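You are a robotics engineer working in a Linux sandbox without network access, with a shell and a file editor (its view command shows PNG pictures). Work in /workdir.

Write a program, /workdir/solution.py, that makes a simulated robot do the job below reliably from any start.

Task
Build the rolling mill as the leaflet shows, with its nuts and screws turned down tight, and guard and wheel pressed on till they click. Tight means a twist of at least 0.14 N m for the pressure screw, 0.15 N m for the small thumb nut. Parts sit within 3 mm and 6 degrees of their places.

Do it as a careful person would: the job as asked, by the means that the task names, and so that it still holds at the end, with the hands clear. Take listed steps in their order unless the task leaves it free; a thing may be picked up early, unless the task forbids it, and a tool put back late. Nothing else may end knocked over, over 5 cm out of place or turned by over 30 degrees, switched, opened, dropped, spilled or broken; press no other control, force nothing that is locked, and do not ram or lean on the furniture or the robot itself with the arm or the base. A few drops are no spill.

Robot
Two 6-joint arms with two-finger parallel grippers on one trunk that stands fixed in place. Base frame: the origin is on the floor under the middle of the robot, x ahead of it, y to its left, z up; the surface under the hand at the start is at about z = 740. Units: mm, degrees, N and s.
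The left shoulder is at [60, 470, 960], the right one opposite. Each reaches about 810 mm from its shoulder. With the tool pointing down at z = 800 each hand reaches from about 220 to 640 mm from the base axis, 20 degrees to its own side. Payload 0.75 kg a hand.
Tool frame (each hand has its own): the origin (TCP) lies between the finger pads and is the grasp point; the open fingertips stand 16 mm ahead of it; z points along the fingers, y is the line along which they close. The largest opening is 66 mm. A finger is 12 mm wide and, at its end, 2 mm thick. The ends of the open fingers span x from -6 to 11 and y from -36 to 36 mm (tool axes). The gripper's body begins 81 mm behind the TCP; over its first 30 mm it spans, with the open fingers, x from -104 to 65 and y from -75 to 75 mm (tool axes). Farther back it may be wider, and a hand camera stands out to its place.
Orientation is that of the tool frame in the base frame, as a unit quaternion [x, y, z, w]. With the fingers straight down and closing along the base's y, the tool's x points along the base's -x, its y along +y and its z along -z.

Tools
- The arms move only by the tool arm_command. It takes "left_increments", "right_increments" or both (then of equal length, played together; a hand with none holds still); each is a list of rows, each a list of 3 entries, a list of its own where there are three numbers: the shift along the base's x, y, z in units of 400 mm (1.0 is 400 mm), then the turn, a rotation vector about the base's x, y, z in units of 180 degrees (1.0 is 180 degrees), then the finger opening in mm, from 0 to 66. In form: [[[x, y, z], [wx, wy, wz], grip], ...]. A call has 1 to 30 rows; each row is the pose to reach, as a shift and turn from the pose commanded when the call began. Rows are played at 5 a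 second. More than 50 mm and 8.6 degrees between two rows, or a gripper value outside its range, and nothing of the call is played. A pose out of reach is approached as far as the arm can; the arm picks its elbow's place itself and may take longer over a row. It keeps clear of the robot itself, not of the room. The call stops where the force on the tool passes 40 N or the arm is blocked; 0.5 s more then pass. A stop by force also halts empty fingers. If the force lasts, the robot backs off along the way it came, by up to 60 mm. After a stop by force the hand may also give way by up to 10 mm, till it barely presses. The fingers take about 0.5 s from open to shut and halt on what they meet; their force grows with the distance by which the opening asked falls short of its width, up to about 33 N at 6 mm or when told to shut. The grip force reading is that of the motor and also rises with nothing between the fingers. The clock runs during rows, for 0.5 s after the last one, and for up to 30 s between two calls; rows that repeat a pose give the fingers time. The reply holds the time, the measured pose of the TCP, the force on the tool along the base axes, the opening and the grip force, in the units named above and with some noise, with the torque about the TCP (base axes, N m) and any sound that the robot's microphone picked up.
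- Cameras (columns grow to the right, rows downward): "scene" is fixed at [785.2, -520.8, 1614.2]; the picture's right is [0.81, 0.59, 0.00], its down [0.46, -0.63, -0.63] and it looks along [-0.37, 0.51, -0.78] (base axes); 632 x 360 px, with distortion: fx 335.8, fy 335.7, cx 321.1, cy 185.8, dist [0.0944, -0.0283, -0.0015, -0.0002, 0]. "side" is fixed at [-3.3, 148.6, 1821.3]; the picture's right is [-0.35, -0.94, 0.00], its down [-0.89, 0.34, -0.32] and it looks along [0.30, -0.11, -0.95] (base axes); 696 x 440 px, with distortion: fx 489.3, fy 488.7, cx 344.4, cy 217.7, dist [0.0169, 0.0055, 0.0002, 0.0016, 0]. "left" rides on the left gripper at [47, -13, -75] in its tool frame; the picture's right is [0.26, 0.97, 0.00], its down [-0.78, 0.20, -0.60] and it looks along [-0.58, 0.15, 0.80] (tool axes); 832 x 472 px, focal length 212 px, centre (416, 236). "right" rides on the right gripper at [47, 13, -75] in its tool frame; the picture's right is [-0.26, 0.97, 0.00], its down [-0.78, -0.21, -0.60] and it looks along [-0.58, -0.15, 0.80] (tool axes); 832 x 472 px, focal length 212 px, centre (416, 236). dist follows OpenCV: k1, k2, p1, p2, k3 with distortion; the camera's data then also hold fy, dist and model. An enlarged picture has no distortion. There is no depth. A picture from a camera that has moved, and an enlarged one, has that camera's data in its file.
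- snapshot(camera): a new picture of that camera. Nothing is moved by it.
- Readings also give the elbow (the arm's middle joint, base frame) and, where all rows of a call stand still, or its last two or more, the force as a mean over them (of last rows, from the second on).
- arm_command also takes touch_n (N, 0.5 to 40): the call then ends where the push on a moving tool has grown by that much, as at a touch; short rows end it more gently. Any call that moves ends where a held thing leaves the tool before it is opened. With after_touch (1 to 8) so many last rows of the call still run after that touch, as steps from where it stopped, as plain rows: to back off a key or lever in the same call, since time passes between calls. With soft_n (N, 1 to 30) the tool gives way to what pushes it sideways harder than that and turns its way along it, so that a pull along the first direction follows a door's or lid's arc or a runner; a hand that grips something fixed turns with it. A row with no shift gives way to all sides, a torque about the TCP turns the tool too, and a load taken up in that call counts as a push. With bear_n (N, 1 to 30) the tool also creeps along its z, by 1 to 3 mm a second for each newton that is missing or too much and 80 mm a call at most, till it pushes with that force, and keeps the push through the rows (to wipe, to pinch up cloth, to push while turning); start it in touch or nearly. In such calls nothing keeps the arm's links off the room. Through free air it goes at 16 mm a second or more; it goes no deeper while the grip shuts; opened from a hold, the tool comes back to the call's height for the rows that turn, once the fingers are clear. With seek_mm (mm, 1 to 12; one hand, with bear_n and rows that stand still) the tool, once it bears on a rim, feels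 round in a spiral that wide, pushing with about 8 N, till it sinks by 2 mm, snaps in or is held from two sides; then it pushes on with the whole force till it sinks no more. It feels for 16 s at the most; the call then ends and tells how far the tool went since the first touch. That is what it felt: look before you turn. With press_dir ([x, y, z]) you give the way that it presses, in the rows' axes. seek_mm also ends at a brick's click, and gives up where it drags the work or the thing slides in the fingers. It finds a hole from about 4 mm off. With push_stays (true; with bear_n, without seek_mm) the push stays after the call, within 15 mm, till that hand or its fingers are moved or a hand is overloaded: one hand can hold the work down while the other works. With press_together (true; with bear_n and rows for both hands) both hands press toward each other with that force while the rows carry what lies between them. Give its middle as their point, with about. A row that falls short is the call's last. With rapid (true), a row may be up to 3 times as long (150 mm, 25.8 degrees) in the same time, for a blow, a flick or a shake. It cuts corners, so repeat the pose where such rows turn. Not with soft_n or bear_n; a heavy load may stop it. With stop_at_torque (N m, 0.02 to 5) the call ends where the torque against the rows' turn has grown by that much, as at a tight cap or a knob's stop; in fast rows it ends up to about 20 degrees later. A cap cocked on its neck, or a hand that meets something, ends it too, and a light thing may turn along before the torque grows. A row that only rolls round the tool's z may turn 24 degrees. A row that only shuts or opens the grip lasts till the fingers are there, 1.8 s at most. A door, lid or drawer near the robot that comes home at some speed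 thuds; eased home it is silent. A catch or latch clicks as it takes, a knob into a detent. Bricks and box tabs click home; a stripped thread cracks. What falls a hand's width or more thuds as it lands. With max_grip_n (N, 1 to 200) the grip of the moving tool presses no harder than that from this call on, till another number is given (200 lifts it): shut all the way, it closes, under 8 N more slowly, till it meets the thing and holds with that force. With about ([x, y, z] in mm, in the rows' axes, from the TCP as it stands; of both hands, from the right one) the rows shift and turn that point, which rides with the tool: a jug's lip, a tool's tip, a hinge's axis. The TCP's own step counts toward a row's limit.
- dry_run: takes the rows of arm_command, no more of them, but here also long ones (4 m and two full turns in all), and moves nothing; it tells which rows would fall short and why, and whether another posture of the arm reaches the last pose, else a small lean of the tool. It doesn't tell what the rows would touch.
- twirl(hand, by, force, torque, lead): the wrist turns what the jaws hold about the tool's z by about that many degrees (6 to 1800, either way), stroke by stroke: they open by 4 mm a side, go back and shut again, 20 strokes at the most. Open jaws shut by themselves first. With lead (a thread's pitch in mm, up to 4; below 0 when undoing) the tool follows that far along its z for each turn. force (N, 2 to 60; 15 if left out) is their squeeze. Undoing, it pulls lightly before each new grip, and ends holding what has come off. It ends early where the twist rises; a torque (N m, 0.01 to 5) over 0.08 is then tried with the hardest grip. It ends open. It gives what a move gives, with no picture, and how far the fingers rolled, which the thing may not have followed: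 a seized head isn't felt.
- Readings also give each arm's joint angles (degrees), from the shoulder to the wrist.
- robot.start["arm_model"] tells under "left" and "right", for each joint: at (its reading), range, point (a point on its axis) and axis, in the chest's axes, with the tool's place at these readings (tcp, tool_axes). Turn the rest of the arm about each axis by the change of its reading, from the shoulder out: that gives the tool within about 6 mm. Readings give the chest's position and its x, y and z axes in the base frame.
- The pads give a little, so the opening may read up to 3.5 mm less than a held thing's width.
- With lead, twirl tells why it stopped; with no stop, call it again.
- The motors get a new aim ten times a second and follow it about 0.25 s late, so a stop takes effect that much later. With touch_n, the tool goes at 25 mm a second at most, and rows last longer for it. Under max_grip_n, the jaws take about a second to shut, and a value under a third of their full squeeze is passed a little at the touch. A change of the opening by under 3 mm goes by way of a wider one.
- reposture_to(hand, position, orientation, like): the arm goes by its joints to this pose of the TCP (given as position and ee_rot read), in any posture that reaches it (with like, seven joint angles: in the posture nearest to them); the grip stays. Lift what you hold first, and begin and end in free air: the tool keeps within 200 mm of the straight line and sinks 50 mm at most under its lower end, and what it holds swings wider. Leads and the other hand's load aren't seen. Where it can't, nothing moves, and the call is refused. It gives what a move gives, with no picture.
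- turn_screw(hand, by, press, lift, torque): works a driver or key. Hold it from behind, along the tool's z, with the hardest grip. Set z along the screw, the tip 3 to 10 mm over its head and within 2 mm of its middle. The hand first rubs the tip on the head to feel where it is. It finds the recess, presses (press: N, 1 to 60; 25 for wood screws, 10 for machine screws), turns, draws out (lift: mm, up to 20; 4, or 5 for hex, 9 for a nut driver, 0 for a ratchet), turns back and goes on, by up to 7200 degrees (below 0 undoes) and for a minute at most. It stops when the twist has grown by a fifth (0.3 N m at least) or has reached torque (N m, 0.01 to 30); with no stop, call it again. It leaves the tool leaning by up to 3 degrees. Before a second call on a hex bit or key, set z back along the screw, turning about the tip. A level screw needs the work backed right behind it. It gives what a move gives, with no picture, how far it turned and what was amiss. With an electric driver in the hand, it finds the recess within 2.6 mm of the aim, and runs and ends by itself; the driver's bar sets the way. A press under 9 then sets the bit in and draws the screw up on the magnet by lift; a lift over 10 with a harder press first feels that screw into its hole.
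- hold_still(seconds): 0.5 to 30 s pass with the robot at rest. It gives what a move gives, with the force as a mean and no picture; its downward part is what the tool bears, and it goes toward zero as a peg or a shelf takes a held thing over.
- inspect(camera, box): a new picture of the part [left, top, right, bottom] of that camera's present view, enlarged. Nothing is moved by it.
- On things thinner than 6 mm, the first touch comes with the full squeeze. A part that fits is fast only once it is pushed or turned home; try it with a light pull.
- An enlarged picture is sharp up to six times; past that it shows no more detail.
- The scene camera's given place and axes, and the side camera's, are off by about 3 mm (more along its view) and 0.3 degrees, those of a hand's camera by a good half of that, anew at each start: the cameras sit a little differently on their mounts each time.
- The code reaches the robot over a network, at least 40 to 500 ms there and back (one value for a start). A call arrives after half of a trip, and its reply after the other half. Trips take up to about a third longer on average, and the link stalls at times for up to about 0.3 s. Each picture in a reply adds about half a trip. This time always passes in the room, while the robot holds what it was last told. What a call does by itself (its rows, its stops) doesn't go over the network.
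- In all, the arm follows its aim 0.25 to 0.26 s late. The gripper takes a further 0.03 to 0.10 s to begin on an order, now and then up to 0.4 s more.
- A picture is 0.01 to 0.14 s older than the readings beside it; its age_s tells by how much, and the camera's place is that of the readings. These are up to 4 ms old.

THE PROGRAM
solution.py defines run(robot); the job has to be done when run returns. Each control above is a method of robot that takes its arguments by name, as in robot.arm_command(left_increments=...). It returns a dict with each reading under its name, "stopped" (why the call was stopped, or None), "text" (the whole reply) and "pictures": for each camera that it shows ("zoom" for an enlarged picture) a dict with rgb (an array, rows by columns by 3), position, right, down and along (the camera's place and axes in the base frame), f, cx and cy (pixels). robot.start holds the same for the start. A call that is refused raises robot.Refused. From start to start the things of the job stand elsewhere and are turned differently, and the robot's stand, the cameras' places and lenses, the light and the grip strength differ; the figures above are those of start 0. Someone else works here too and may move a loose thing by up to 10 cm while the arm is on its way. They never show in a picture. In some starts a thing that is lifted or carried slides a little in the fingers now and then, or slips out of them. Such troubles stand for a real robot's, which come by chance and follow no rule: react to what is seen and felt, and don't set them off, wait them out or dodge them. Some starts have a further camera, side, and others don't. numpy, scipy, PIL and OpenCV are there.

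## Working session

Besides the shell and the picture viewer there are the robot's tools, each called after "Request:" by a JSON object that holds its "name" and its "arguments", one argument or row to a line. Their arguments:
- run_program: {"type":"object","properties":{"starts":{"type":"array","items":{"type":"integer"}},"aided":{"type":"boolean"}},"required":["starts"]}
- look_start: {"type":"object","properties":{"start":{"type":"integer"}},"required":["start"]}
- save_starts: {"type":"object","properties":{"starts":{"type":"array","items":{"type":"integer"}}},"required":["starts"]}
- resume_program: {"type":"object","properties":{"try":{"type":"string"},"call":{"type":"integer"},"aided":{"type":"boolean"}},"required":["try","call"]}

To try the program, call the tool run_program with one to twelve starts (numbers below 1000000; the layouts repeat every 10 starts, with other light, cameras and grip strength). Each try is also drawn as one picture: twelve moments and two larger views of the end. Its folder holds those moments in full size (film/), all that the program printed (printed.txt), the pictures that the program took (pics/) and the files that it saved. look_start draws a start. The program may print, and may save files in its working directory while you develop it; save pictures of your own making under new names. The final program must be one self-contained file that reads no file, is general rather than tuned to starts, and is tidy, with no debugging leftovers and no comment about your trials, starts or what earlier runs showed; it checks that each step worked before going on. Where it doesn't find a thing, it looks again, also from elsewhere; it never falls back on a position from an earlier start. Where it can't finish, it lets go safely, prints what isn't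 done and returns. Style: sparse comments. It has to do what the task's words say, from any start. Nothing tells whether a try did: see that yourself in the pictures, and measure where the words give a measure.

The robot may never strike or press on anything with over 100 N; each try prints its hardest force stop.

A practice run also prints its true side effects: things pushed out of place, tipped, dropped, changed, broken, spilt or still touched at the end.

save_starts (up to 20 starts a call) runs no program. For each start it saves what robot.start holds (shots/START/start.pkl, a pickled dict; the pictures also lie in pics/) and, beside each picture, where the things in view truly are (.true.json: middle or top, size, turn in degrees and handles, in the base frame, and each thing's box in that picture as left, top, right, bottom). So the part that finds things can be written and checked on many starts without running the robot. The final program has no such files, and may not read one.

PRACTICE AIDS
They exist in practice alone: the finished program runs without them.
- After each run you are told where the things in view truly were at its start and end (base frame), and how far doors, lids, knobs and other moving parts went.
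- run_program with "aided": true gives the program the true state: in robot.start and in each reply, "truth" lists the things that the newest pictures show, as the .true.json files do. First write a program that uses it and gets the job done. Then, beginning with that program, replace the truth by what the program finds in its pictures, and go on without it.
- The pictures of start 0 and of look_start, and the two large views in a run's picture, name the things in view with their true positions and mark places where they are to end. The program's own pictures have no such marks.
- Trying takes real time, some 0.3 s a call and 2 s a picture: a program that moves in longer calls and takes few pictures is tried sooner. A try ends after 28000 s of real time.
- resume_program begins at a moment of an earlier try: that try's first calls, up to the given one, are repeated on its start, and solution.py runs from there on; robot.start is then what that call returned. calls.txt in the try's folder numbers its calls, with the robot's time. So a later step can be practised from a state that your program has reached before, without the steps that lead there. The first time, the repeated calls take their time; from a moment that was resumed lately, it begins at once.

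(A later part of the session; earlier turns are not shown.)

```bash
cd /workdir && cat src/60_work.py
```

```text
# ---------------------------------------------------------------- handling

class Load:
    """A part in a hand; hold is its pose in the tool's axes."""

    def __init__(self, arm, part, hold, width):
        self.arm, self.part, self.hold, self.width = arm, part, hold, width
        self.kind, self.shape, self.origin = part.kind, part.kind.shape, part.pose

    @property
    def pose(self):
        return self.arm.pose @ self.hold

    @property
    def held(self):
        return -5 < self.arm.gap - self.width < 2.5

    def check(self):
        if not self.held:
            raise Trouble(f'the {self.kind.name} is not in the fingers')

    def measure(self, others):
        """Finds how the part really sits between the pads; False if it has slid or swung there."""
        self.check()
        kind, shape, view = self.kind, self.shape, self.arm.close_up(self.shape, self.pose, 9)
        axes, self.part.pose = np.kron(np.eye(2), view.tool[:3, :3]), view.tool @ self.hold
        prior = axes @ np.diag(np.array([0.7, 4, 0.7, 3, 1, 2.5]) ** -2) @ axes.T
        fit = Fit(shape, self.part.pose, [view], 4, others, prior)
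        if kind is WHEEL or fit.score < 0.88 * kind.clearest or norm(step_between(self.part.pose, fit.pose)[:3]) > 3:
            slips = itertools.product((0, 9, -9, 20, -20), ((0, 0), (0, 6), (0, 11), (0, -5), (6, 2), (-6, 2)))
            starts = [shift(x, 0, z) @ about(PAD + 8 * Z, turn(Y, slant)) @ self.hold for slant, (x, z) in slips]
            fits = [fit] + [Fit(shape, view.tool @ hold, [view], 5, others, prior) for hold in starts]
            mask, in_sight = colours(view)[kind.colour], 0.8 * max(fit.seen, 0.1)
            fit = max(fits, key=lambda f: likeness(kind, f, view, mask, others, in_sight) + 0.02 * (f is fits[0]))
        fit, self.part.lead = righted(kind, fit, view, others, self.part.belief(fit.pose))
        log('  held', self.kind.name, fit.score, fit.seen, step_between(self.hold, inv(view.tool) @ fit.pose, self.shape.centre), self.arm.gap)  # DEV
        show(view, [(self.shape, fit.pose)], others)  # DEV
        slip = step_between(self.hold, inv(view.tool) @ fit.pose, shape.centre)
        self.hold, self.part.pose = inv(view.tool) @ fit.pose, fit.pose
        return norm(slip[:3]) < 7 and norm(slip[3:]) < 5


# How far to the sides of the aim a part is tried in turn: along the camera's view, and across it.
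RETRIES = (0, 0), (0, 0), (1.2, 0), (-1.2, 0), (0, 1), (0, -1), (2.2, 0)


class Fitter:
    def __init__(self, robot):
        self.robot, self.scene = robot, Scene(robot)
        self.planner, self.load = Planner(self.scene), None
        self.fitted, self.clicked, self.hauls = {}, False, 0
        self.redone, self.turns = collections.Counter(), collections.Counter()
        _F.append(self)  # DEV

    def standoff(self, arm, tool, terrain, distance=45):
        """A pose behind the given one from which the open hand can look at the work."""
        for rise in range(0, 100, 10):
            T = arm.raised(tool @ shift(0, 0, -distance), tool[2, 3] - distance * tool[2, 2] + rise)
            if terrain.room(T, hand_points(OPEN), 10) > 8:
                break
        return T

    def approach(self, arm, part, onward):
        """Looks at a part from behind the grasp that suits both how it lies and the onward costs."""
        scene, kind, seen_from = self.scene, part.kind, None
        for attempt in range(6):
            terrain, pose = scene.terrain([part]), scene.bedded(part)
            choices = [pickings(arm, kind, pose, terrain)]
            if seen_from is not None:
                choices.append(pickings(arm, kind, pose, terrain, near=seen_from))
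            costs = np.array([holds.cost + kind.grasps[2] + onward - (2 + attempt) * k for k, holds in enumerate(choices)])
            stay, k = np.unravel_index(costs.argmin(), costs.shape)
            if costs[stay, k] == np.inf:
                break
            holds = choices[stay]
            tool = part.pose @ inv(pose) @ holds.tool[k]
            if stay:
                log('pick', arm.name, kind.name, part.middle, 'cost', holds.cost[k], kind.grasps[2][k], onward[k], 'tilt', angle(tool[:3, 2], -Z), 'open', holds.opening[k], kind.grasps[1][k], 'askew', holds.askew, 'lead', part.lead)  # DEV
                return tool, kind.grasps[1][k], holds.opening[k], holds.askew
            scene.travel(arm, self.standoff(arm, tool, scene.terrain()), opening=OPEN, rest=3)
            if not scene.examine(arm, part):
                scene.lose(part)
                raise Trouble(f'the {kind.name} is not where it was')
            scene.review(arm, part)
            seen_from = tool if attempt or scene.make_sure(arm, part) else None
        raise Trouble(f'there is no grasp for the {kind.name}')

    def pick(self, arm, part, onward):
        tool, width, opening, askew = self.approach(arm, part, onward)
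        way, arm.grip = tool[:3, 2], opening
        depth = 16 - apply(inv(tool) @ part.pose, part.kind.shape.corners)[:, 2].min()
        before = shift(-way * (min(depth, 22) + 12)) @ tool
        arm.line(before, 10, rest=2)
        if not arm.creep(tool, way, PAD + 10 * Z, 7):
            arm.line(before, 8, rest=1)
            raise Trouble(f'the hand met something by the {part.kind.name}')
        hold = inv(arm.pose) @ about(apply(tool, PAD), turn(Z, askew)) @ part.pose
        load = Load(arm, part, shift(0, -(inv(arm.pose) @ tool)[1, 3], 0) @ hold, width)
        arm.jaws(0)
        log('  gap', arm.gap, arm.force)  # DEV
        if not load.held:
            self.let_go(arm, max(opening, arm.gap + 6))
            raise Trouble(f'the fingers have missed the {part.kind.name}')
        self.load = load
        arm.line(shift(part.way_out + 15 * part.kind.heavy * Z) @ arm.goal, 8, rest=1)
        load.check()
        part.way_out = 40 * Z
        return load

    def let_go(self, arm, opening, back=35, way=None):
        arm.jaws(opening)
        self.load = None
        arm.line(shift(-back * (arm.goal[:3, 2] if way is None else way)) @ arm.goal, 9, rest=2)

    def set_down(self, load, pose):
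        arm, part, scene = load.arm, load.part, self.scene
        terrain = scene.terrain([part])
        for height in (22, 14):
            holds = Holds(arm, load.kind, pose, terrain, load=load)
            if holds.cost[0] == np.inf:
                raise Trouble(f'the {load.kind.name} cannot be put down as it is held')
            if height > 20:
                scene.travel(arm, shift(0, 0, height) @ holds.tool[0], load, terrain, rest=3)
                load.measure(scene.things([part], boards=False))
        arm.line(shift(0, 0, height) @ holds.tool[0], 8, rest=1)
        if arm.creep(shift(0, 0, 3) @ holds.tool[0], -Z, load.hold[:3, 3], 6):
            arm.line(shift(0, 0, -6) @ arm.goal, 3, rest=1)
        log('set down', load.kind.name, step_between(holds.tool[0], arm.pose), arm.force)  # DEV
        if arm.pose[2, 3] > holds.tool[0, 2, 3] + 7:
            raise Trouble(f'something is in the way of putting the {load.kind.name} down')
        load.check()
        part.pose = load.pose
        self.let_go(arm, holds.opening[0])
        arm.jaws(OPEN)
        if not scene.examine(arm, part, 8):
            scene.lose(part)
            scene.track()

    def hover(self, load, seat):
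        """Carries a part to just short of its seat; the seat's twin that it takes, and how it is let go."""
        arm, scene = load.arm, self.scene
        terrain = scene.terrain([load.part])
        for _ in range(3):
            holds = self.planner.at_seat(arm, seat, terrain, load=load)
            if holds.cost[0] == np.inf:
                break
            T = scene.frame @ seat.short(seat.travel + 18) @ holds.twin[0] @ inv(load.hold)
            scene.travel(arm, T, load, terrain, rest=3)
            if load.measure(scene.things([load.part], boards=False)):
                return holds.twin[0], holds.opening[0], holds.early[0]
        raise Trouble(f'the {load.kind.name} cannot be fitted as it is held')

    def aim(self, load, seat, twin):
        """Measures part and frame in one camera; the tool's pose with the part seated, and the way in."""
        load.part.pose = load.pose
        mouth = apply(seat.short(seat.entry - 5), load.shape.centre * (1, 1, 0) + grid(28, 40, 12, 99))
        frame = self.scene.sight_frame(load.arm, mouth)
        return frame @ seat.pose @ twin @ inv(load.hold), frame[:3, :3] @ seat.way

    def engage(self, load, seat, tool, way, depth, miss):
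        """Brings the part to its seat's mouth, beside the aim by miss, and in by depth; False if it lands on the rim."""
        arm, foot = load.arm, load.hold[:3, 3]
        side = unit(np.cross(way, apply(tool, foot) - apply(tool, arm.given_mount[:3, 3])))
        offset = miss[0] * np.cross(side, way) + miss[1] * side
        if seat.kind is GUARD:
            offset = 1.5 * (offset - self.scene.frame[:3, 0])

        def inside():
            log('  engage', seat.kind.name, miss, 'in', seat.entry - (tool - arm.pose)[:3, 3] @ way, 'of', depth, step_between(tool, arm.pose, foot)[3:] @ np.c_[np.cross(side, way), side], arm.force)  # DEV
            return seat.entry - (tool - arm.pose)[:3, 3] @ way > depth - 3

        if arm.creep(shift(offset - way * (seat.entry + 2.5)) @ tool, way, foot, within=0.7):
            arm.line(shift(way * (depth + 4)) @ arm.goal, 3, rest=1)
            if not inside():
                arm.wiggle(way, foot)
        return inside()

    def insert(self, load, seat):
        """Puts a part into its seat, or onto its thread, and lets go of it."""
        arm, part, kind = load.arm, load.part, seat.kind
        others, firm = self.scene.things([part], boards=False), False
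        for miss in RETRIES:
            if not firm:
                twin, opening, early = self.hover(load, seat)
            arm.clicked, rest, firm = False, early + seat.thread, True
            tool, way = self.aim(load, seat, twin)
            if self.engage(load, seat, tool, way, min(9, seat.entry - rest), miss) and (firm := load.measure(others)):
                break
            left = (tool - arm.pose)[:3, 3] @ way
            arm.line(shift(-way * (max(left, seat.entry) + 14)) @ tool, 6, rest=3)
            arm.settle()
            firm &= load.measure(others)
        else:
            raise Trouble(f'the {kind.name} does not go in')
        arm.line(shift(way * (2 * (not early) - rest)) @ tool, 6, rest=2)
        if kind in SNAPPING:
            arm.press(way, 16 if kind is GUARD else 4)
            arm.relax()
        short = step_between(load.pose, tool @ load.hold)[3:] @ way
        log('  in', kind.name, 'early', early, 'short', short, step_between(tool, arm.pose, load.hold[:3, 3]), arm.force, arm.clicked)  # DEV
        if load.held and (short > rest + 7 or kind is GUARD and not arm.clicked):
            arm.line(shift(-way * (seat.travel + 12)) @ tool, 6)
            raise Trouble(f'the {kind.name} does not go home')
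        back = np.clip(seat.travel + 20, 45, 80) - 20 * bool(seat.thread)
        self.let_go(arm, opening, back, None if kind is WHEEL else way)
        part.seat, part.quality, self.fitted[seat], self.clicked = seat.pose @ twin, 2, part, arm.clicked
        part.pose = self.scene.frame @ part.seat
        arm.jaws(OPEN)
        if kind is GUARD and not arm.clicked:
            self.unseat(seat)

    def sight_seated(self, arm, seat):
        """The frame's pose in this hand's camera, and the fit of the part in a seat, slid along its way in."""
        scene, part, shape = self.scene, self.fitted[seat], seat.kind.shape
        frame = scene.sight_frame(arm, apply(part.seat, shape.centre + grid(30, 40, 20, 99)))
        others = [(FRAME, frame)] + [(p.kind.shape, frame @ p.seat) for p in self.fitted.values() if p is not part]
        view = arm.close_up(shape, frame @ shift(-6 * seat.way) @ part.seat, 14)
        loose = abs(seat.way) + X * (seat.kind in (LONG, SHORT))
        axes = np.kron(np.eye(2), frame[:3, :3])
        prior = axes @ np.diag(np.r_[0.3, 0.3, 0.3, 8 * (1 - loose)]) @ axes.T
        fits = [Fit(shape, frame @ shift(-rise * seat.way) @ part.seat, [view], 3.5, others, prior)
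                for rise in np.arange(0, min(seat.entry, 20) + 5, 4)]
        fit = max(fits, key=lambda fit: fit.score * (fit.seen > 0.2))
        show(view, [(shape, fit.pose)], others)  # DEV
        log('gauge', seat.kind.name, np.array([f.score for f in fits]), fit.seen, step_between(part.seat, inv(frame) @ fit.pose, shape.centre), 'ray', angle(fit.pose[:3, 3] - view.pose[:3, 3], -Z))  # DEV
        return frame, fit

    def gauge(self, seat, most):
        """The frame's pose, and how far the part of a seat stands proud; it is loose again if by more than most."""
        scene, part, arm, centre = self.scene, self.fitted[seat], self.scene.busy, seat.kind.shape.centre
        middle, way = apply(scene.frame @ part.seat, centre), scene.frame[:3, :3] @ seat.way
        rays, best = [way], 0
        for attempt in range(4):
            if attempt and not scene.look(arm, middle, 135 + seat.kind.shape.radius, unlike=rays):
                break
            rays.append(middle - arm.camera[:3, 3])
            if not attempt and (angle(rays[-1], way) < 12 or not arm.sees(middle[None]).all()):
                continue
            frame, fit = self.sight_seated(arm, seat)
            height = -step_between(part.seat, inv(frame) @ fit.pose, centre)[3:] @ seat.way
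            clear = fit.score * (fit.seen > 0.2) / seat.kind.clearest
            if clear > 0.8 - 0.03 * attempt - 0.06 * self.redone[seat] and -5 < height < most:
                return frame, height
            if clear > best:
                best, part.pose = clear, fit.pose
        self.unseat(seat)

    def unseat(self, seat):
        log('UNSEAT', seat.kind.name)  # DEV
        part = self.fitted.pop(seat)
        self.redone[seat] += 1
        self.turns[seat] = 0
        part.seat, part.quality, part.lead = None, 0.6, 0.0
        part.way_out = -self.scene.frame[:3, :3] @ seat.way * (seat.travel + 15)
        raise Trouble(f'the {seat.kind.name} is not in its place')

    def wind_down(self, seat):
        """Turns a nut or screw on its thread with the wrist, grip after grip, till it is tight."""
        scene, part, width = self.scene, self.fitted[seat], seat.kind.pinches[0][1]
        grips, opening = wind_grips(seat.kind), width + 12
        above = scene.frame @ seat.short(seat.entry + 20) @ grips
        arm = min(scene.arms, key=lambda arm: arm.strain(above, 0).min() + (arm is not scene.busy))
        k = abs(arm.joints(above)[:, 5] - arm.want[5]).argmin()
        scene.travel(arm, above[k], opening=opening + 10, rest=3)
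        frame, height = self.gauge(seat, seat.entry - 1.5)
        if norm(arm.goal - above[k]) > 1:
            scene.travel(arm, above[k], opening=opening + 10, rest=3)
        tool, snug, arm.grip = frame @ seat.pose @ grips[k], False, opening
        def say(what): log('  ', what, arm.reply['clock'], 'q7', arm.q[5], 'gap', arm.gap, 'F', arm.force, 'T', arm.torque[2], 'off', step_between(tool, arm.pose, AXLE)[3:], 'lag', (arm.want - arm.q)[5])  # DEV
        arm.creep(shift(0, 0, height) @ tool, -Z, AXLE, 9, 2)
        for stroke in range(int(height) + 6):
            arm.roll(-SPIN, shift(0, 0, height) @ tool, AXLE)
            arm.home_in(AXLE)
            arm.jaws(0)
            if not Load(arm, part, None, width).held:
                break
            if snug and self.tighten(arm, shift(0, 0, height) @ tool):
                self.let_go(arm, opening, 35)
                arm.jaws(OPEN)
                return self.confirm_down(seat)
            height = max(min(height, seat.thread + 1) - seat.thread / 6.5, 0)
            snug = not arm.roll(SPIN, shift(0, 0, height - 5 * (stroke == 0)) @ tool, AXLE, stop_at_torque=0.11)
            self.turns[seat] += (arm.sign * arm.q[5] + SPIN) / 360
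            say(f'stroke {height:.1f} turns {self.turns[seat]:.1f}')  # DEV
            arm.jaws(opening)
            arm.settle()
        self.let_go(arm, opening, 40)
        raise Trouble(f'the {seat.kind.name} does not get tight')

    def tighten(self, arm, T):
        """Turns on slowly; True once the twist has been well over that asked for, the wrist's friction aside."""
        twists = [0.0] * 3
        for spin in range(7, 200, 7):
            arm.roll(spin - SPIN, T, AXLE, 3, rest=2)
            twists.append(-arm.torque @ T[:3, 2])
            tight = sorted(twists)[-2] > 0.3 or sorted(twists)[-4] > (0.235 if spin < 180 else 0.2)
            if tight or spin > 70 and max(twists[-5:]) < 0.15:
                break
        log('   twists', np.array(twists[3:]))  # DEV
        return tight

    def confirm_down(self, seat):
        """The threads take about six turns: a part that has stopped after fewer must be seen to be down."""
        if self.turns[seat] < 5 and self.gauge(seat, seat.entry)[1] > 4:
            raise Trouble(f'the {seat.kind.name} has jammed on its way down')

    def press_wheel(self, seat):
        """Presses on the hub with both fingertips."""
        scene = self.scene
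        terrain, pushes = scene.terrain([p for p in scene.parts if p.kind in (WHEEL, LONG)]), seat.pose @ HUB_PUSHES
        tools, out = scene.frame @ pushes, shift(scene.frame[:3, 0] * 30)
        steep = np.where(terrain.room(tools, hand_points(HUB_GAP), 6) > 5, 5 * tools[:, 2, 2], np.inf)
        costs = [arm.strain(tools) + arm.strain(out @ tools) + steep
                 + (np.maximum(norm(arm.wrist(tools), axis=1) - 480, 0) / 40) ** 2 for arm in scene.arms]
        side, k = np.unravel_index(np.argmin(costs), (2, len(tools)))
        log('press wheel', side, k, np.min(costs, 1), tools[k][:3, 2])  # DEV
        if costs[side][k] == np.inf:
            raise Trouble('no hand gets at the hub of the wheel')
        arm = scene.arms[side]
        for _ in range(2):
            scene.travel(arm, out @ tools[k], opening=HUB_GAP, rest=3)
            frame = scene.sight_frame(arm, grid((40, 95), 45, (20, 110), 99))
            tool, way, arm.clicked = frame @ pushes[k], frame[:3, :3] @ seat.way, False
            arm.creep(shift(-way * 10) @ tool, way, (0, 0, 16))
            arm.line(tool, 3, rest=1)
            arm.press(way, 20)
            log('  pressed', step_between(tool, arm.pose), arm.force, arm.clicked)  # DEV
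            arm.line(out @ tool, 8, rest=2)
            if arm.clicked:
                return
            arm.jaws(OPEN)
            self.gauge(seat, seat.entry)
        self.unseat(seat)

    def fetch(self, seat):
        """Brings a part for the seat into a hand that can fit it."""
        scene, planner = self.scene, self.planner
        for _ in range(6):
            if all(part.seat is not None for part in scene.parts if part.kind is seat.kind):
                scene.seek([seat.kind])
            scene.weed()
            loose = [part for part in scene.parts if part.kind is seat.kind and part.seat is None]
            if not loose:
                raise Trouble(f'a {seat.kind.name} was not found')
            loose = [part for part in loose if norm(part.way_out - 40 * Z)] or loose
            cost, arm, end, part = min(((*planner.route(part, seat), part) for part in loose), key=first)
            if cost == np.inf:
                for part in loose:
                    self.make_room(part)
                break
            terrain = scene.terrain([part])
            log('route', seat.kind.name, cost, arm.name, 'seat' if end is seat else end[:3, 3], arm.reply['clock'])  # DEV
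            if end is seat:
                return self.pick(arm, part, planner.at_seat(arm, seat, terrain).cost)
            self.set_down(self.pick(arm, part, Holds(arm, part.kind, end, terrain).cost), end)
        raise Trouble(f'there is no way to bring a {seat.kind.name} to its place')

    def make_room(self, part):
        """Takes a closer look at a part that no hand gets at, and moves a neighbour that is in the way."""
        scene = self.scene

        def effort(*but):
            terrain = scene.terrain([part, *but])
            return min(pickings(arm, part.kind, scene.bedded(part), terrain).cost.min() for arm in scene.arms)

        arm = min(scene.arms, key=lambda arm: norm(part.middle - arm.shoulder))
        if part not in scene.parts or not scene.look(arm, part.middle, 150 + part.kind.shape.radius):
            return
        if not scene.examine(arm, part):
            return scene.lose(part)
        scene.review(arm, part)
        for other in [p for p in scene.parts if p is not part and p.seat is None and p.kind.steady]:
            if norm(other.middle - part.middle) < 130 and effort(other) < effort() - 3:
                return self.clear_away(other, np.r_[part.middle[:2], TABLE] + grid(50, 50, (0, 0), 25))

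    def clear_away(self, part, keep_clear, frame=None):
        seat = next(seat for seat in SEATS if seat.kind is part.kind and seat not in self.fitted)
        cost, arm, end = self.planner.route(part, seat, keep_clear, frame)
        if cost == np.inf:
            raise Trouble(f'the {part.kind.name} cannot be moved out of the way')
        self.set_down(self.pick(arm, part, Holds(arm, part.kind, end, self.scene.terrain([part])).cost), end)

    def recover(self):
        """Gets the hand clear and empty after some trouble, and finds what has gone astray."""
        scene, load, arm = self.scene, self.load, self.scene.busy
        if load and not load.held:
            load.part.pose, self.load = load.pose, None
            scene.lose(load.part)
        if arm:
            arm.mishaps.append(arm.bound_for)
            for _ in range(2):
                if arm.line(arm.raised(arm.goal, min(arm.goal[2, 3] + 40, TABLE + 260)), 10, rest=3):
                    break
            arm.settle()
        if scene.unsure:
            free = [arm for arm in scene.arms if not self.load or arm is not self.load.arm]
            scene.find_frame(max(free, key=lambda arm: arm is scene.busy), [scene.frame[:2, 3], *FRAME_SPOTS])
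        if self.load:
            self.put_aside(self.load)
        scene.track()

    def put_aside(self, load):
        """Sets a part down as it rests best, or back where it was, or else as it happens to be held."""
        kind, terrain, planner = load.kind, self.scene.terrain([load.part]), self.planner
        origin = [load.origin] * bool(norm((load.origin - self.scene.frame)[:2, 3]) > 110)
        anyhow = [(placed(DOWN @ load.hold, 0), 360)]
        for stops in (planner.stops(kind, terrain) + origin, planner.stops(kind, terrain, depth=4),
                      planner.stops(kind, terrain, rests=anyhow)):
            costs = [Holds(load.arm, kind, T, terrain, load=load).cost[0] + norm((T - load.pose)[:3, 3]) / 100
                     - 9 * (T is load.origin and kind in (LONG, SHORT)) for T in stops]
            if min(costs, default=np.inf) < np.inf:
                return self.set_down(load, stops[np.argmin(costs)])
        raise Trouble(f'there is no place to put the {kind.name} down')

    def persist(self, step, *details):
        """Does a step, anew each time that it goes wrong."""
        for attempt in range(8):
            try:
                if attempt:
                    self.recover()
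                step(*details)
            except (Trouble, self.robot.Refused, np.linalg.LinAlgError) as trouble:
                log('TROUBLE', trouble)  # DEV
                last = trouble
            else:
                for arm in self.scene.arms:
                    arm.mishaps.clear()
                return
        raise Trouble(last)

    def fit(self, seat):
        if seat not in self.fitted:
            self.insert(self.fetch(seat), seat)
        if seat.thread:
            self.wind_down(seat)
        elif seat.kind not in SNAPPING:
            self.gauge(seat, 5)
        elif not self.clicked:
            self.press_wheel(seat)

    def bring_frame_near(self):
        self.scene.weed()
        while self.hauls < 4 and (haul := self.planner.haul(5 + 9 * self.hauls)):
            swept = np.r_[haul.swept, apply(haul.end, FRAME_RIM * 1.3)]
            for part in haul.in_way:
                self.clear_away(part, swept[swept[:, 2] < TABLE + 2 * part.kind.shape.radius + 15], haul.end)
            self.haul(haul)
            self.hauls += 1

    def haul(self, haul):
        """Both hands take a post and slide the frame along the table: it is too heavy for one."""
        scene, holds = self.scene, {}
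        try:
            for arm, grip in sorted(zip(scene.arms, haul.grips), key=lambda hand: hand[0] is not scene.busy):
                scene.busy = arm
                scene.travel(arm, self.standoff(arm, scene.frame @ grip, scene.terrain()), opening=OPEN, rest=3)
                tool, arm.grip = scene.sight_frame(arm, grip[:3, 3] + grid(45, 45, 40, 99)) @ grip, 44
                holds[arm] = inv(tool) @ scene.frame
                arm.line(tool @ shift(0, 0, -38), 10, rest=2)
                if not arm.creep(tool, tool[:3, 2], stride=11, within=2):
                    raise Trouble('the hand met something by the frame')
                arm.jaws(0)
                log('  gap', arm.gap, arm.force)  # DEV
            self.slide(holds, haul.end)
        finally:
            for arm in holds:
                arm.relax()
            for arm in holds:
                self.let_go(arm, 44, 45)
            last = scene.busy
            scene.park(next((arm for arm in holds if arm is not last), None))
            scene.busy = last
        last.jaws(OPEN)
        scene.refind_frame(last)

    def slide(self, holds, end):
        """Moves the gripped frame till the hands, which trail their commands, have it at end."""
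        scene, frame = self.scene, self.scene.frame
        for _ in range(4):
            count = int(norm(step_between(frame, end) / [2.5, 2.5, 2.5, 4, 4, 4]))
            if not count:
                break
            moves = blend(frame, end, count + 1) @ inv(frame)
            paths = {arm: arm.joints(moves @ arm.goal) for arm in holds}
            send({arm: arm.aims(path) for arm, path in paths.items()})
            frame = levelled(sum(arm.pose @ hold for arm, hold in holds.items()) / 2)
            log('   haul', step_between(end, frame), *[(step_between(arm.goal, arm.pose), arm.force, arm.gap) for arm in holds])  # DEV
            if min(arm.gap for arm in holds) < 12:
                break
        scene.frames.append(frame)

    def get_bearings(self):
        """Finds the frame, works out from it how each arm truly stands, and surveys the table."""
        scene = self.scene
        for arm in scene.arms:
            scene.park(arm)
        for arm in scene.arms:
            scene.find_frame(arm, [T[:2, 3] for T in scene.frames[-1:]] + list(FRAME_SPOTS), moved=not scene.frames)
            scene.calibrate(arm)
        scene.survey()

    def leave(self):
        """Ends with the hands empty and clear of the work."""
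        if self.load:
            self.persist(self.recover)
        self.persist(lambda: self.scene.park(self.scene.busy))
```

```bash
cd /workdir && cat src/40_scene.py src/42_survey.py
```

```text
# ---------------------------------------------------------------- the scene

FRAME_SPOTS = (480, 30), (400, 30), (580, 30), (480, 180), (480, -120)


class Scene:
    """Where things are, and how the arms truly stand."""

    def __init__(self, robot):
        self.robot = robot
        self.arms = [Arm(robot, 'left'), Arm(robot, 'right')]
        self.frames, self.sightings = [], []
        self.parts, self.boards, self.overviews = [], [], []
        self.traces, self.decoys = [], []
        far = (CELLS[..., 0] > 660) & (abs(CELLS[..., 1] - 75) < 325)
        self.backdrop = (TABLE + np.where(far, 260, 145 * (CELLS[..., 0] > 200))).astype('f4')
        self.inland, self.busy, self.unsure = None, None, False

    @property
    def frame(self):
        return self.frames[-1]

    def things(self, but=(), boards=True):
        things = [(FRAME, self.frame)] if self.frames and FRAME not in but else []
        return things + self.boards * boards + [
            (part.kind.shape, part.pose if part.seat is None else self.frame @ part.seat)
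            for part in self.parts if part not in but]

    def terrain(self, but=()):
        return Terrain(self.backdrop, self.things(but))

    def travel(self, arm, T, load=None, terrain=None, opening=None, rest=1):
        """Rises, crosses at the lowest height that is clear, and comes down to T."""
        terrain = terrain or self.terrain()
        if self.busy is not arm:
            self.park(self.busy)
            self.busy = arm
        points, clearance = hand_points(max(arm.gap, opening or 0)), 16
        if load:
            points, clearance = np.r_[points, apply(load.hold, load.shape.corners)], 20 + 14 * load.kind.heavy
        arm.bound_for = T
        least = TABLE + (75 + 20 * len(arm.mishaps)) * (norm(T[:2, 3] - arm.goal[:2, 3]) > 120)
        for z in np.arange(min(arm.goal[2, 3], T[2, 3]), TABLE + 360, 12):
            A, B = arm.raised(arm.goal, z), arm.raised(T, z)
            across = arm.fk(np.linspace(arm.joints(A), arm.joints(B), 30) + arm.errors[:6])
            if terrain.room(across, points, 14).min() > clearance and apply(across, points)[..., 2].min() > least:
                break
        path = [arm.straight(arm.goal, A, 25), arm.sweep(A, B), arm.straight(B, T, 25)]
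        arm.grip, arm.trim = arm.grip if opening is None else opening, np.zeros(6)
        if not arm.play(np.concatenate(path), rest):
            raise Trouble(f'the {arm.name} arm met something on its way')
        if rest > 2:
            arm.settle()

    def park(self, arm):
        if arm:
            self.busy = arm
            self.travel(arm, shift(250, -500 * arm.sign, TABLE + 250) @ DOWN, rest=0)
            self.busy = None

    def look(self, arm, point, distance, wrist=None, unlike=()):
        """Brings the point into view: with the least motion, the wrist as given, or unlike some earlier rays."""
        terrain, poses = self.terrain(), arm.viewpoints(point, distance)
        joints = arm.joints(poses)
        cost = arm.strain(poses) + norm(joints - arm.want, axis=1) / 30
        if wrist is not None:
            cost += norm(joints[:, (3, 5)] - wrist, axis=1) / 8
        for ray in unlike:
            cost += np.maximum(35 - angle(point - apply(poses, arm.given_mount[:3, 3]), ray), 0) / 3
        for k in np.argsort(cost)[:300]:
            if cost[k] < np.inf and terrain.room(poses[k], hand_points(OPEN), 14) > 20:
                self.travel(arm, poses[k], terrain=terrain, opening=OPEN, rest=3)
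                return True
        return False

    def note(self, view, fit):
        """Adds a sighting of the frame and fits the arms' errors and the frame's place to all."""
        to_camera = np.kron(np.eye(2), view.pose[:3, :3].T)
        spread = np.linalg.inv(to_camera @ fit.weight @ to_camera.T + 1e-4 * np.eye(6))
        weight = np.linalg.cholesky(np.linalg.inv(spread + np.diag([0.05] * 3 + [0.2] * 3) ** 2)).T
        self.sightings.append((self.arms.index(view.arm), len(self.frames) - 1, view.joints,
                               inv(view.pose) @ fit.pose, weight))
        self.adjust()
        log('note', view.arm.name, fit.score, fit.seen, 'miss', self.miss, 'err', view.arm.errors, 'frame', self.frame[:2, 3], heading(self.frame))  # DEV

    def adjust(self):
        which, stand, joints, seen, weights = map(np.array, zip(*self.sightings))
        likely = np.tile([1.5, 0.4, 0.6, 3, 1.5, 2.5] + [0.2] * 3 + [1.5] * 3, 2)

        def frames(x):
            return shift(np.c_[x[24::3], x[25::3], np.full(len(self.frames), TABLE)]) @ turn(Z, x[26::3])

        def misses(x):
            cameras = np.zeros((len(which), 4, 4))
            for k, arm in enumerate(self.arms):
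                cameras[which == k] = arm.true_poses(joints[which == k], x[12 * k:12 * k + 12])[1]
            steps = step_between(inv(cameras) @ frames(x)[stand], seen, FRAME.centre)
            weighed = (weights @ steps[..., None])[..., 0]
            weighed /= np.sqrt(1 + (weighed ** 2).mean(1, keepdims=True) / 4) ** 0.75
            return np.r_[weighed.ravel(), x[:24] / likely, (x - start)[24:] / 1000]

        start = np.concatenate([arm.errors for arm in self.arms]
                               + [(T[0, 3], T[1, 3], heading(T)) for T in self.frames])
        x = least_squares(misses, start, max_nfev=12).x
        self.arms[0].errors, self.arms[1].errors, self.frames = x[:12], x[12:24], list(frames(x))
        self.miss = misses(x)[:6 * len(which)].reshape(-1, 6).std(1).round(1)[-12:]  # DEV

    def find_frame(self, arm, spots, moved=True):
        """Looks for the frame round each spot in turn, knowing nothing of how it stands."""
        for spot in spots:
            if not self.look(arm, np.r_[spot, TABLE + 50], 380):
                continue
            view = arm.snapshot()
            for blob in blobs(blue(view), 900)[:2]:
                middle = view.ground(np.argwhere(blob).mean(0)[::-1], TABLE + 35)
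                if not 250 < middle[0] < 750 or abs(middle[1]) > 350 or not self.look(arm, middle, 370):
                    continue
                view = arm.zoom(arm.pixels(middle + grid(100, 100, (-35, 100), 300)))
                mask = blue(view)
                fits = [fit for blob in blobs(mask, 3000)[:1] for fit in
                        search(FRAME, view, mask, blob, turn(Z, np.arange(0, 360, 5)), keep=3)]
                fits += [Fit(FRAME, fit.pose @ turn(Z, 180), [view], 8) for fit in fits]
                log('find', [round(float(f.score), 2) for f in fits])  # DEV
                best = max(fits, key=lambda fit: fit.score, default=None)
                if best and best.score > 0.4:
                    if moved:
                        self.frames.append(best.pose)
                    self.note(view, best)
                    self.unsure = False
                    return
                break
        raise Trouble('the frame was not found')

    def refind_frame(self, arm):
        """Measures the frame after it has been moved, from where the hand is if it can."""
        view = arm.snapshot()
        fit = Fit(FRAME, self.frame, [view], 10, self.things(but=[FRAME], boards=False), ON_TABLE)
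        log('  refind', fit.score, fit.seen, step_between(self.frame, fit.pose), fit.pose[:2, 3], heading(fit.pose))  # DEV
        if fit.score < 0.6:
            return self.find_frame(arm, [self.frame[:2, 3], *FRAME_SPOTS])
        self.note(view, fit)
        self.unsure = False

    def calibrate(self, arm):
        for distance, wrist in ((300, (-40, 80)), (220, (35, 130)), (280, (40, -20)),
                                (200, (-30, -90)), (330, (0, -130))):
            if self.look(arm, apply(self.frame, (0, 0, 55)), distance, wrist):
                view = arm.close_up(FRAME, self.frame, 10)
                fit = Fit(FRAME, self.frame, [view], 8)
                if fit.score > 0.35:
                    self.note(view, fit)

    def spot(self, view, within=520):
        """Identifies whatever has a part's colour in a whole view and is not yet accounted for."""
        ground = view.ground(np.dstack(np.mgrid[:472, :832][::-1]), TABLE + 10)
        near = (ground[..., 0] > 200) & (norm(ground - view.pose[:3, 3], axis=2) < within)
        if self.inland is not None:
            near &= sample(self.inland, ground) > 0
        masks = colours(view)
        for colour in ('red', 'grey', 'dark', 'brass', 'copper'):
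            kinds = [SCREW, YOKE] if colour == 'dark' else [k for k in KINDS if k.colour == colour]
            tried = np.zeros(near.shape, bool)
            for _ in range(12):
                open_to = near & ~tried & view.uncovered(self.sure_things(), 3)
                blob = next((b for b in blobs(masks[colour] & open_to, 12) if part_sized(view, b, masks)), None)
                if blob is None:
                    break
                pixels, place = np.argwhere(blob)[:, ::-1], ground[blob].mean(0)
                tried |= blob
                if not self.missing() and any(norm(place - at) < 25 for shade, at in self.decoys if shade == colour):
                    continue
                slack = 14 * view.scale(place)
                zoom = view.arm.zoom(np.r_[pixels - slack, pixels + slack])
                part = self.identify(zoom, colour, carried_over(grown(blob, 1), view, zoom), kinds)
                log('  spot', colour, place, part and (part.kind.name, part.quality, part.middle))  # DEV
                if part:
                    tried = tried & ~blob | (view.silhouette(part.thing) > 0)
                    self.enter(part)
                else:
                    self.decoys.append((colour, place))

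    def sure_things(self):
        return self.things(but=[part for part in self.parts if part.quality < 0.58], boards=False)

    def identify(self, view, colour, region, kinds):
        others, mask = self.sure_things(), colours(view)[colour]
        blob = (mask > 0) & region & view.uncovered(others)
        found = recognise(view, mask, blob, kinds, others) if blob.sum() > 50 else None
        if found is None:
            return None
        kind, fit, quality = found
        if view.silhouette((kind.shape, fit.pose))[blob].mean() < 0.1:
            return None
        if kind in (LONG, SHORT):
            kind = roller_kind(view.arm.close_up(LONG.shape, fit.pose), fit.pose)
        if kind is None or quality < 0.5 and kind not in self.missing():
            return None
        fit, lead = righted(kind, fit, view, others)
        return Part(kind, fit.pose, quality, view, lead)

    def enter(self, part):
        """Adds a sighting to the parts, as a new one or as a second view of a known one."""
        rivals = [other for other in self.parts if other.seat is None and other.same_as(part)]
        if not rivals:
            part.ground()
        best = max(rivals + [part], key=lambda p: p.quality + p.examined)
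        for other in rivals + [part]:
            if other is not best and other.kind is best.kind and not best.examined:
                best.correct(other.middle - best.middle, other.spread)
                best.lead += other.belief(best.pose)
        if best.lead < 0:
            best.pose, best.lead = best.pose @ LOOKALIKES[best.kind][0], -best.lead
        self.parts = [other for other in self.parts if other not in rivals] + [best]

    def missing(self):
        """The kinds of which some parts are not found."""
        return [kind for kind in KINDS
                if sum(p.kind is kind and p.quality > 0.47 for p in self.parts) < kind.count]

    def weed(self):
        """Keeps the likeliest parts of each kind."""
        self.parts = [part for kind in KINDS for part in
                      sorted((p for p in self.parts if p.kind is kind), key=lambda p: -p.quality)[:kind.count]]

    def lose(self, part):
        log('lost', part.kind.name, part.middle)  # DEV
        self.parts.remove(part)
        self.traces.append(part.middle)

    def overview(self, arm, x, y, pitch, yaw=0):
        T = shift(x, -y * arm.sign, TABLE + 255) @ turn(Z, yaw * arm.sign) @ turn(Y, -pitch) @ DOWN
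        if arm.strain(T) == np.inf:
            return
        self.travel(arm, T, opening=OPEN, rest=2)
        view = arm.snapshot()
        if arm.table_hue is None:
            arm.table_hue = table_hue(view)
        self.overviews.append(view)
        self.spot(view)

    def survey(self):
        for arm in self.arms[::-1]:
            for x, pitch in ((400, 0), (255, 0), (490, 14), (500, 32)):
                self.overview(arm, x, 270, pitch)
        self.chart()
        self.seek()
        self.chart()

    def seek(self, kinds=KINDS):
        """Looks from more and more places until the parts of those kinds are accounted for."""
        places = [(400, 270, 0), (255, 270, 0), (470, 270, 14), (480, 270, 32), (330, 90, 5, 40),
                  (440, 110, 25, 40), (270, 470, 0), (440, 470, 8), (540, 450, 25), (250, 90, 0, 40),
                  (380, 300, 10, 60), (380, 300, 10, -60)]
        for place, arm in itertools.product(places[4:] + places[:4], self.arms):
            if not set(kinds) & set(self.missing()):
                return
            self.overview(arm, *place)

    def track(self):
        """Looks, from several sides, round the places where parts have gone astray."""
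        while self.traces:
            point, unlike = np.r_[self.traces.pop()[:2], TABLE + 15], []
            arms = sorted(self.arms, key=lambda arm: norm(point - arm.shoulder) - 150 * (arm is self.busy))
            for arm, distance in zip(np.repeat(arms, (3, 2)), (260, 230, 300, 260, 230)):
                if self.missing() and self.look(arm, point, distance, unlike=unlike):
                    view = arm.snapshot()
                    unlike.append(point - view.pose[:3, 3])
                    self.update(view, 480)

    def chart(self):
        """Works out the boards' places, the table's extent, and what else stands on it."""
        self.weed()
        masks = [colours(view) for view in self.overviews]
        wood = charted(self.overviews, [m['wood'] for m in masks], TABLE + 8) > 0.3
        outlines = [cv2.minAreaRect(CELLS[blob].astype('f4')) for blob in blobs(grown(grown(wood, -2), 2), 1200)[:3]]
        poses = [shift(*centre, TABLE) @ turn(Z, slant + k * 90) for centre, _, slant in outlines for k in range(4)]
        self.boards = []
        for shape, kind, holder in zip(BOARDS, (LONG, WHEEL), ((35, 5, 33), (90, -92, 56))):
            for part in [part for part in self.parts if part.kind is kind][:bool(poses)]:
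                T = min(poses, key=lambda T: norm(apply(T, holder) - part.middle))
                views = sorted(self.overviews, key=lambda v: -v.edges(shape, T)[3] * v.scale(T[:3, 3]))
                fit = Fit(shape, T, views[:1], 14, self.things(boards=False), prior=ON_TABLE)
                log('board', fit.score, fit.seen, step_between(T, fit.pose), fit.pose[:3, 3], heading(fit.pose))  # DEV
                self.boards.append((shape, levelled(fit.pose)))
        bare = [grown(grown(m['table'], -1), 1) | ~view.uncovered(self.things(), 3)
                for view, m in zip(self.overviews, masks)]
        clear = blobs(grown(grown(charted(self.overviews, bare, TABLE) > 0.45, -2), 2), 1)[0]
        top = np.zeros(clear.shape, 'u1')
        footprint(top, CELLS[clear], 1, CELL)
        self.inland = CELL * cv2.distanceTransform(grown(top, 1), cv2.DIST_L2, 5)
        unknown = grown(grown((top.cumsum(0) > 3) & ~clear, -7), 7)
        rise = np.zeros(unknown.shape, 'f4')
        for k in range(1, len(rise)):
            rise[k] = unknown[k] * np.clip(rise[k - 1] + 1.8 * CELL, 15, 260)
        self.backdrop = TABLE + rise

    def floor(self, points):
        """The height of the table, or of a board, under each point."""
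        heights = np.full(points.shape[:-1], TABLE)
        for shape, T in self.boards:
            heights[(abs((points[..., :2] - T[:2, 3]) @ T[:2, :2]) < shape.solids[0].max(0)[:2]).all(-1)] += 8.6
        return heights

    def bedded(self, part):
        """A part's pose without the few mm by which it seems to float or to sink into its floor."""
        corners = apply(part.pose, part.kind.shape.corners)
        gap = (corners[:, 2] - self.floor(corners)).min()
        return shift(0, 0, -gap if abs(gap) < 6 else 0) @ part.pose

    def examine(self, arm, part, reach=12, least=0.33):
        """Measures a loose part anew from where the hand is; False if it is not there."""
        kind, others = part.kind, self.things(but=[part], boards=False)
        view = arm.close_up(kind.shape, part.pose, reach)
        fit = Fit(kind.shape, part.pose, [view], reach / 2, others)
        if FRAME.distance(apply(inv(self.frame), part.middle)) < 30 and part.middle[2] > TABLE + 55:
            quality = 0.8 * fit.score * (fit.seen > 0.2)
        else:
            mask, outline = colours(view)[kind.colour], view.silhouette(part.thing)
            blob = (grown(outline, reach * view.scale(part.middle) / 3) & mask & view.uncovered(others)) > 0
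            if blob.sum() < 50:
                return False
            lowest = apply(part.pose, kind.shape.corners)[:, 2].min()
            fits = search(kind.shape, view, mask, blob, [placed(part.pose, 0)], others, 1, lowest) + [fit]
            quality, fit = max(((likeness(kind, fit, view, mask, others), fit) for fit in fits), key=first)
            again = recognise(view, mask, blob, [kind], others) if quality < 0.58 else None
            if again and again[2] > 1.1 * quality:
                _, fit, quality = again
        log('  examine', kind.name, quality, np.array(getattr(fit, 'info', 0)), step_between(part.pose, fit.pose, kind.shape.centre))  # DEV
        if quality < least:
            show(view, [(kind.shape, fit.pose)], others)  # DEV
            return False
        fit, part.lead = righted(kind, fit, view, others, part.belief(fit.pose))
        part.pose, part.spread = fit.pose, Part(kind, fit.pose, quality, view).spread
        part.quality, part.examined = max(quality, 0.6), True
        show(view, [part.thing], others)  # DEV
        return True

    def make_sure(self, arm, part):
        """Looks at a part from other sides while it is in doubt which way round it lies."""
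        unlike = [part.middle - arm.camera[:3, 3]]
        while part.kind in LOOKALIKES and part.lead < 10 + part.kind.shape.radius / 3 and len(unlike) < 3:
            if not self.look(arm, part.middle, 130 + part.kind.shape.radius, unlike=unlike):
                break
            unlike.append(part.middle - arm.camera[:3, 3])
            self.examine(arm, part, least=0.45)
        return len(unlike) == 1

    def update(self, view, within, target=None):
        """Takes in what has gone from the nearer part of a whole view, and what has come into it."""
        masks = colours(view)
        masks['copper'] = masks['brass'] = masks['copper'] | masks['brass']
        for part in [p for p in self.parts if p.seat is None and norm(p.middle - view.pose[:3, 3]) < within]:
            corners = apply(part.pose, part.kind.shape.corners)
            if part is not target and view.sees(corners, self.things(but=[part], boards=False)).mean() > 0.9:
                body = view.silhouette(part.thing)
                if masks[part.kind.colour][grown(body, 7 * view.scale(part.middle)) > 0].sum() < 0.12 * body.sum():
                    self.lose(part)
        self.spot(view, within)

    def review(self, arm, target):
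        """Measures anew what stands close to a part that is about to be grasped."""
        for part in [p for p in self.parts if p is not target and p.seat is None]:
            corners = apply(part.pose, part.kind.shape.corners)
            close = target.kind.shape.distance(apply(inv(target.pose), corners)).min() < 30
            if close and arm.sees(corners).mean() > 0.7:
                self.examine(arm, part, least=0.5)
        self.update(arm.snapshot(), 260, target)

    def sight_frame(self, arm, focus, reach=6):
        """The frame's pose as this hand's camera has it, with most weight on the given points of it."""
        others = self.things(but=[FRAME], boards=False)
        views = [arm.snapshot(), arm.zoom(arm.pixels(apply(self.frame, focus)))]
        fit = Fit(FRAME, self.frame, views[:1], reach, others, ON_TABLE)
        fit = Fit(FRAME, fit.pose, views, 1.5, others, ON_TABLE)
        log('  frame', fit.score, fit.seen, step_between(self.frame, fit.pose, np.mean(focus, 0)))  # DEV
        [show(view, [(FRAME, fit.pose)], others) for view in views]  # DEV
        self.unsure = fit.score < 0.55
        if fit.score < 0.35:
            raise Trouble('the frame is not where it was')
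        if fit.score > 0.65 and norm(step_between(self.frame, fit.pose)[2:5]) > 4:
            self.frames.append(levelled(fit.pose))
        return fit.pose


def levelled(T):
    return shift(*T[:2, 3], TABLE) @ turn(Z, heading(T))


def table_hue(view):
    ground = view.ground(np.dstack(np.mgrid[:472, :832][::-1]), TABLE)
    shades = hues(view, 1)[view.uncovered(margin=4) & (abs(ground[..., :2] - (480, 0)) < (140, 560)).all(2)]
    return np.median(shades[(shades[:, 0] < 0.03) & (shades[:, 1] > -0.12)], 0)


def blue(view):
    red, green, blue = np.moveaxis(np.log(cv2.GaussianBlur(view.rgb, (0, 0), 1.0) + 6.0), -1, 0)
    return ((blue - red > 0.3) & (blue - green > 0.12)).astype('f4')
```

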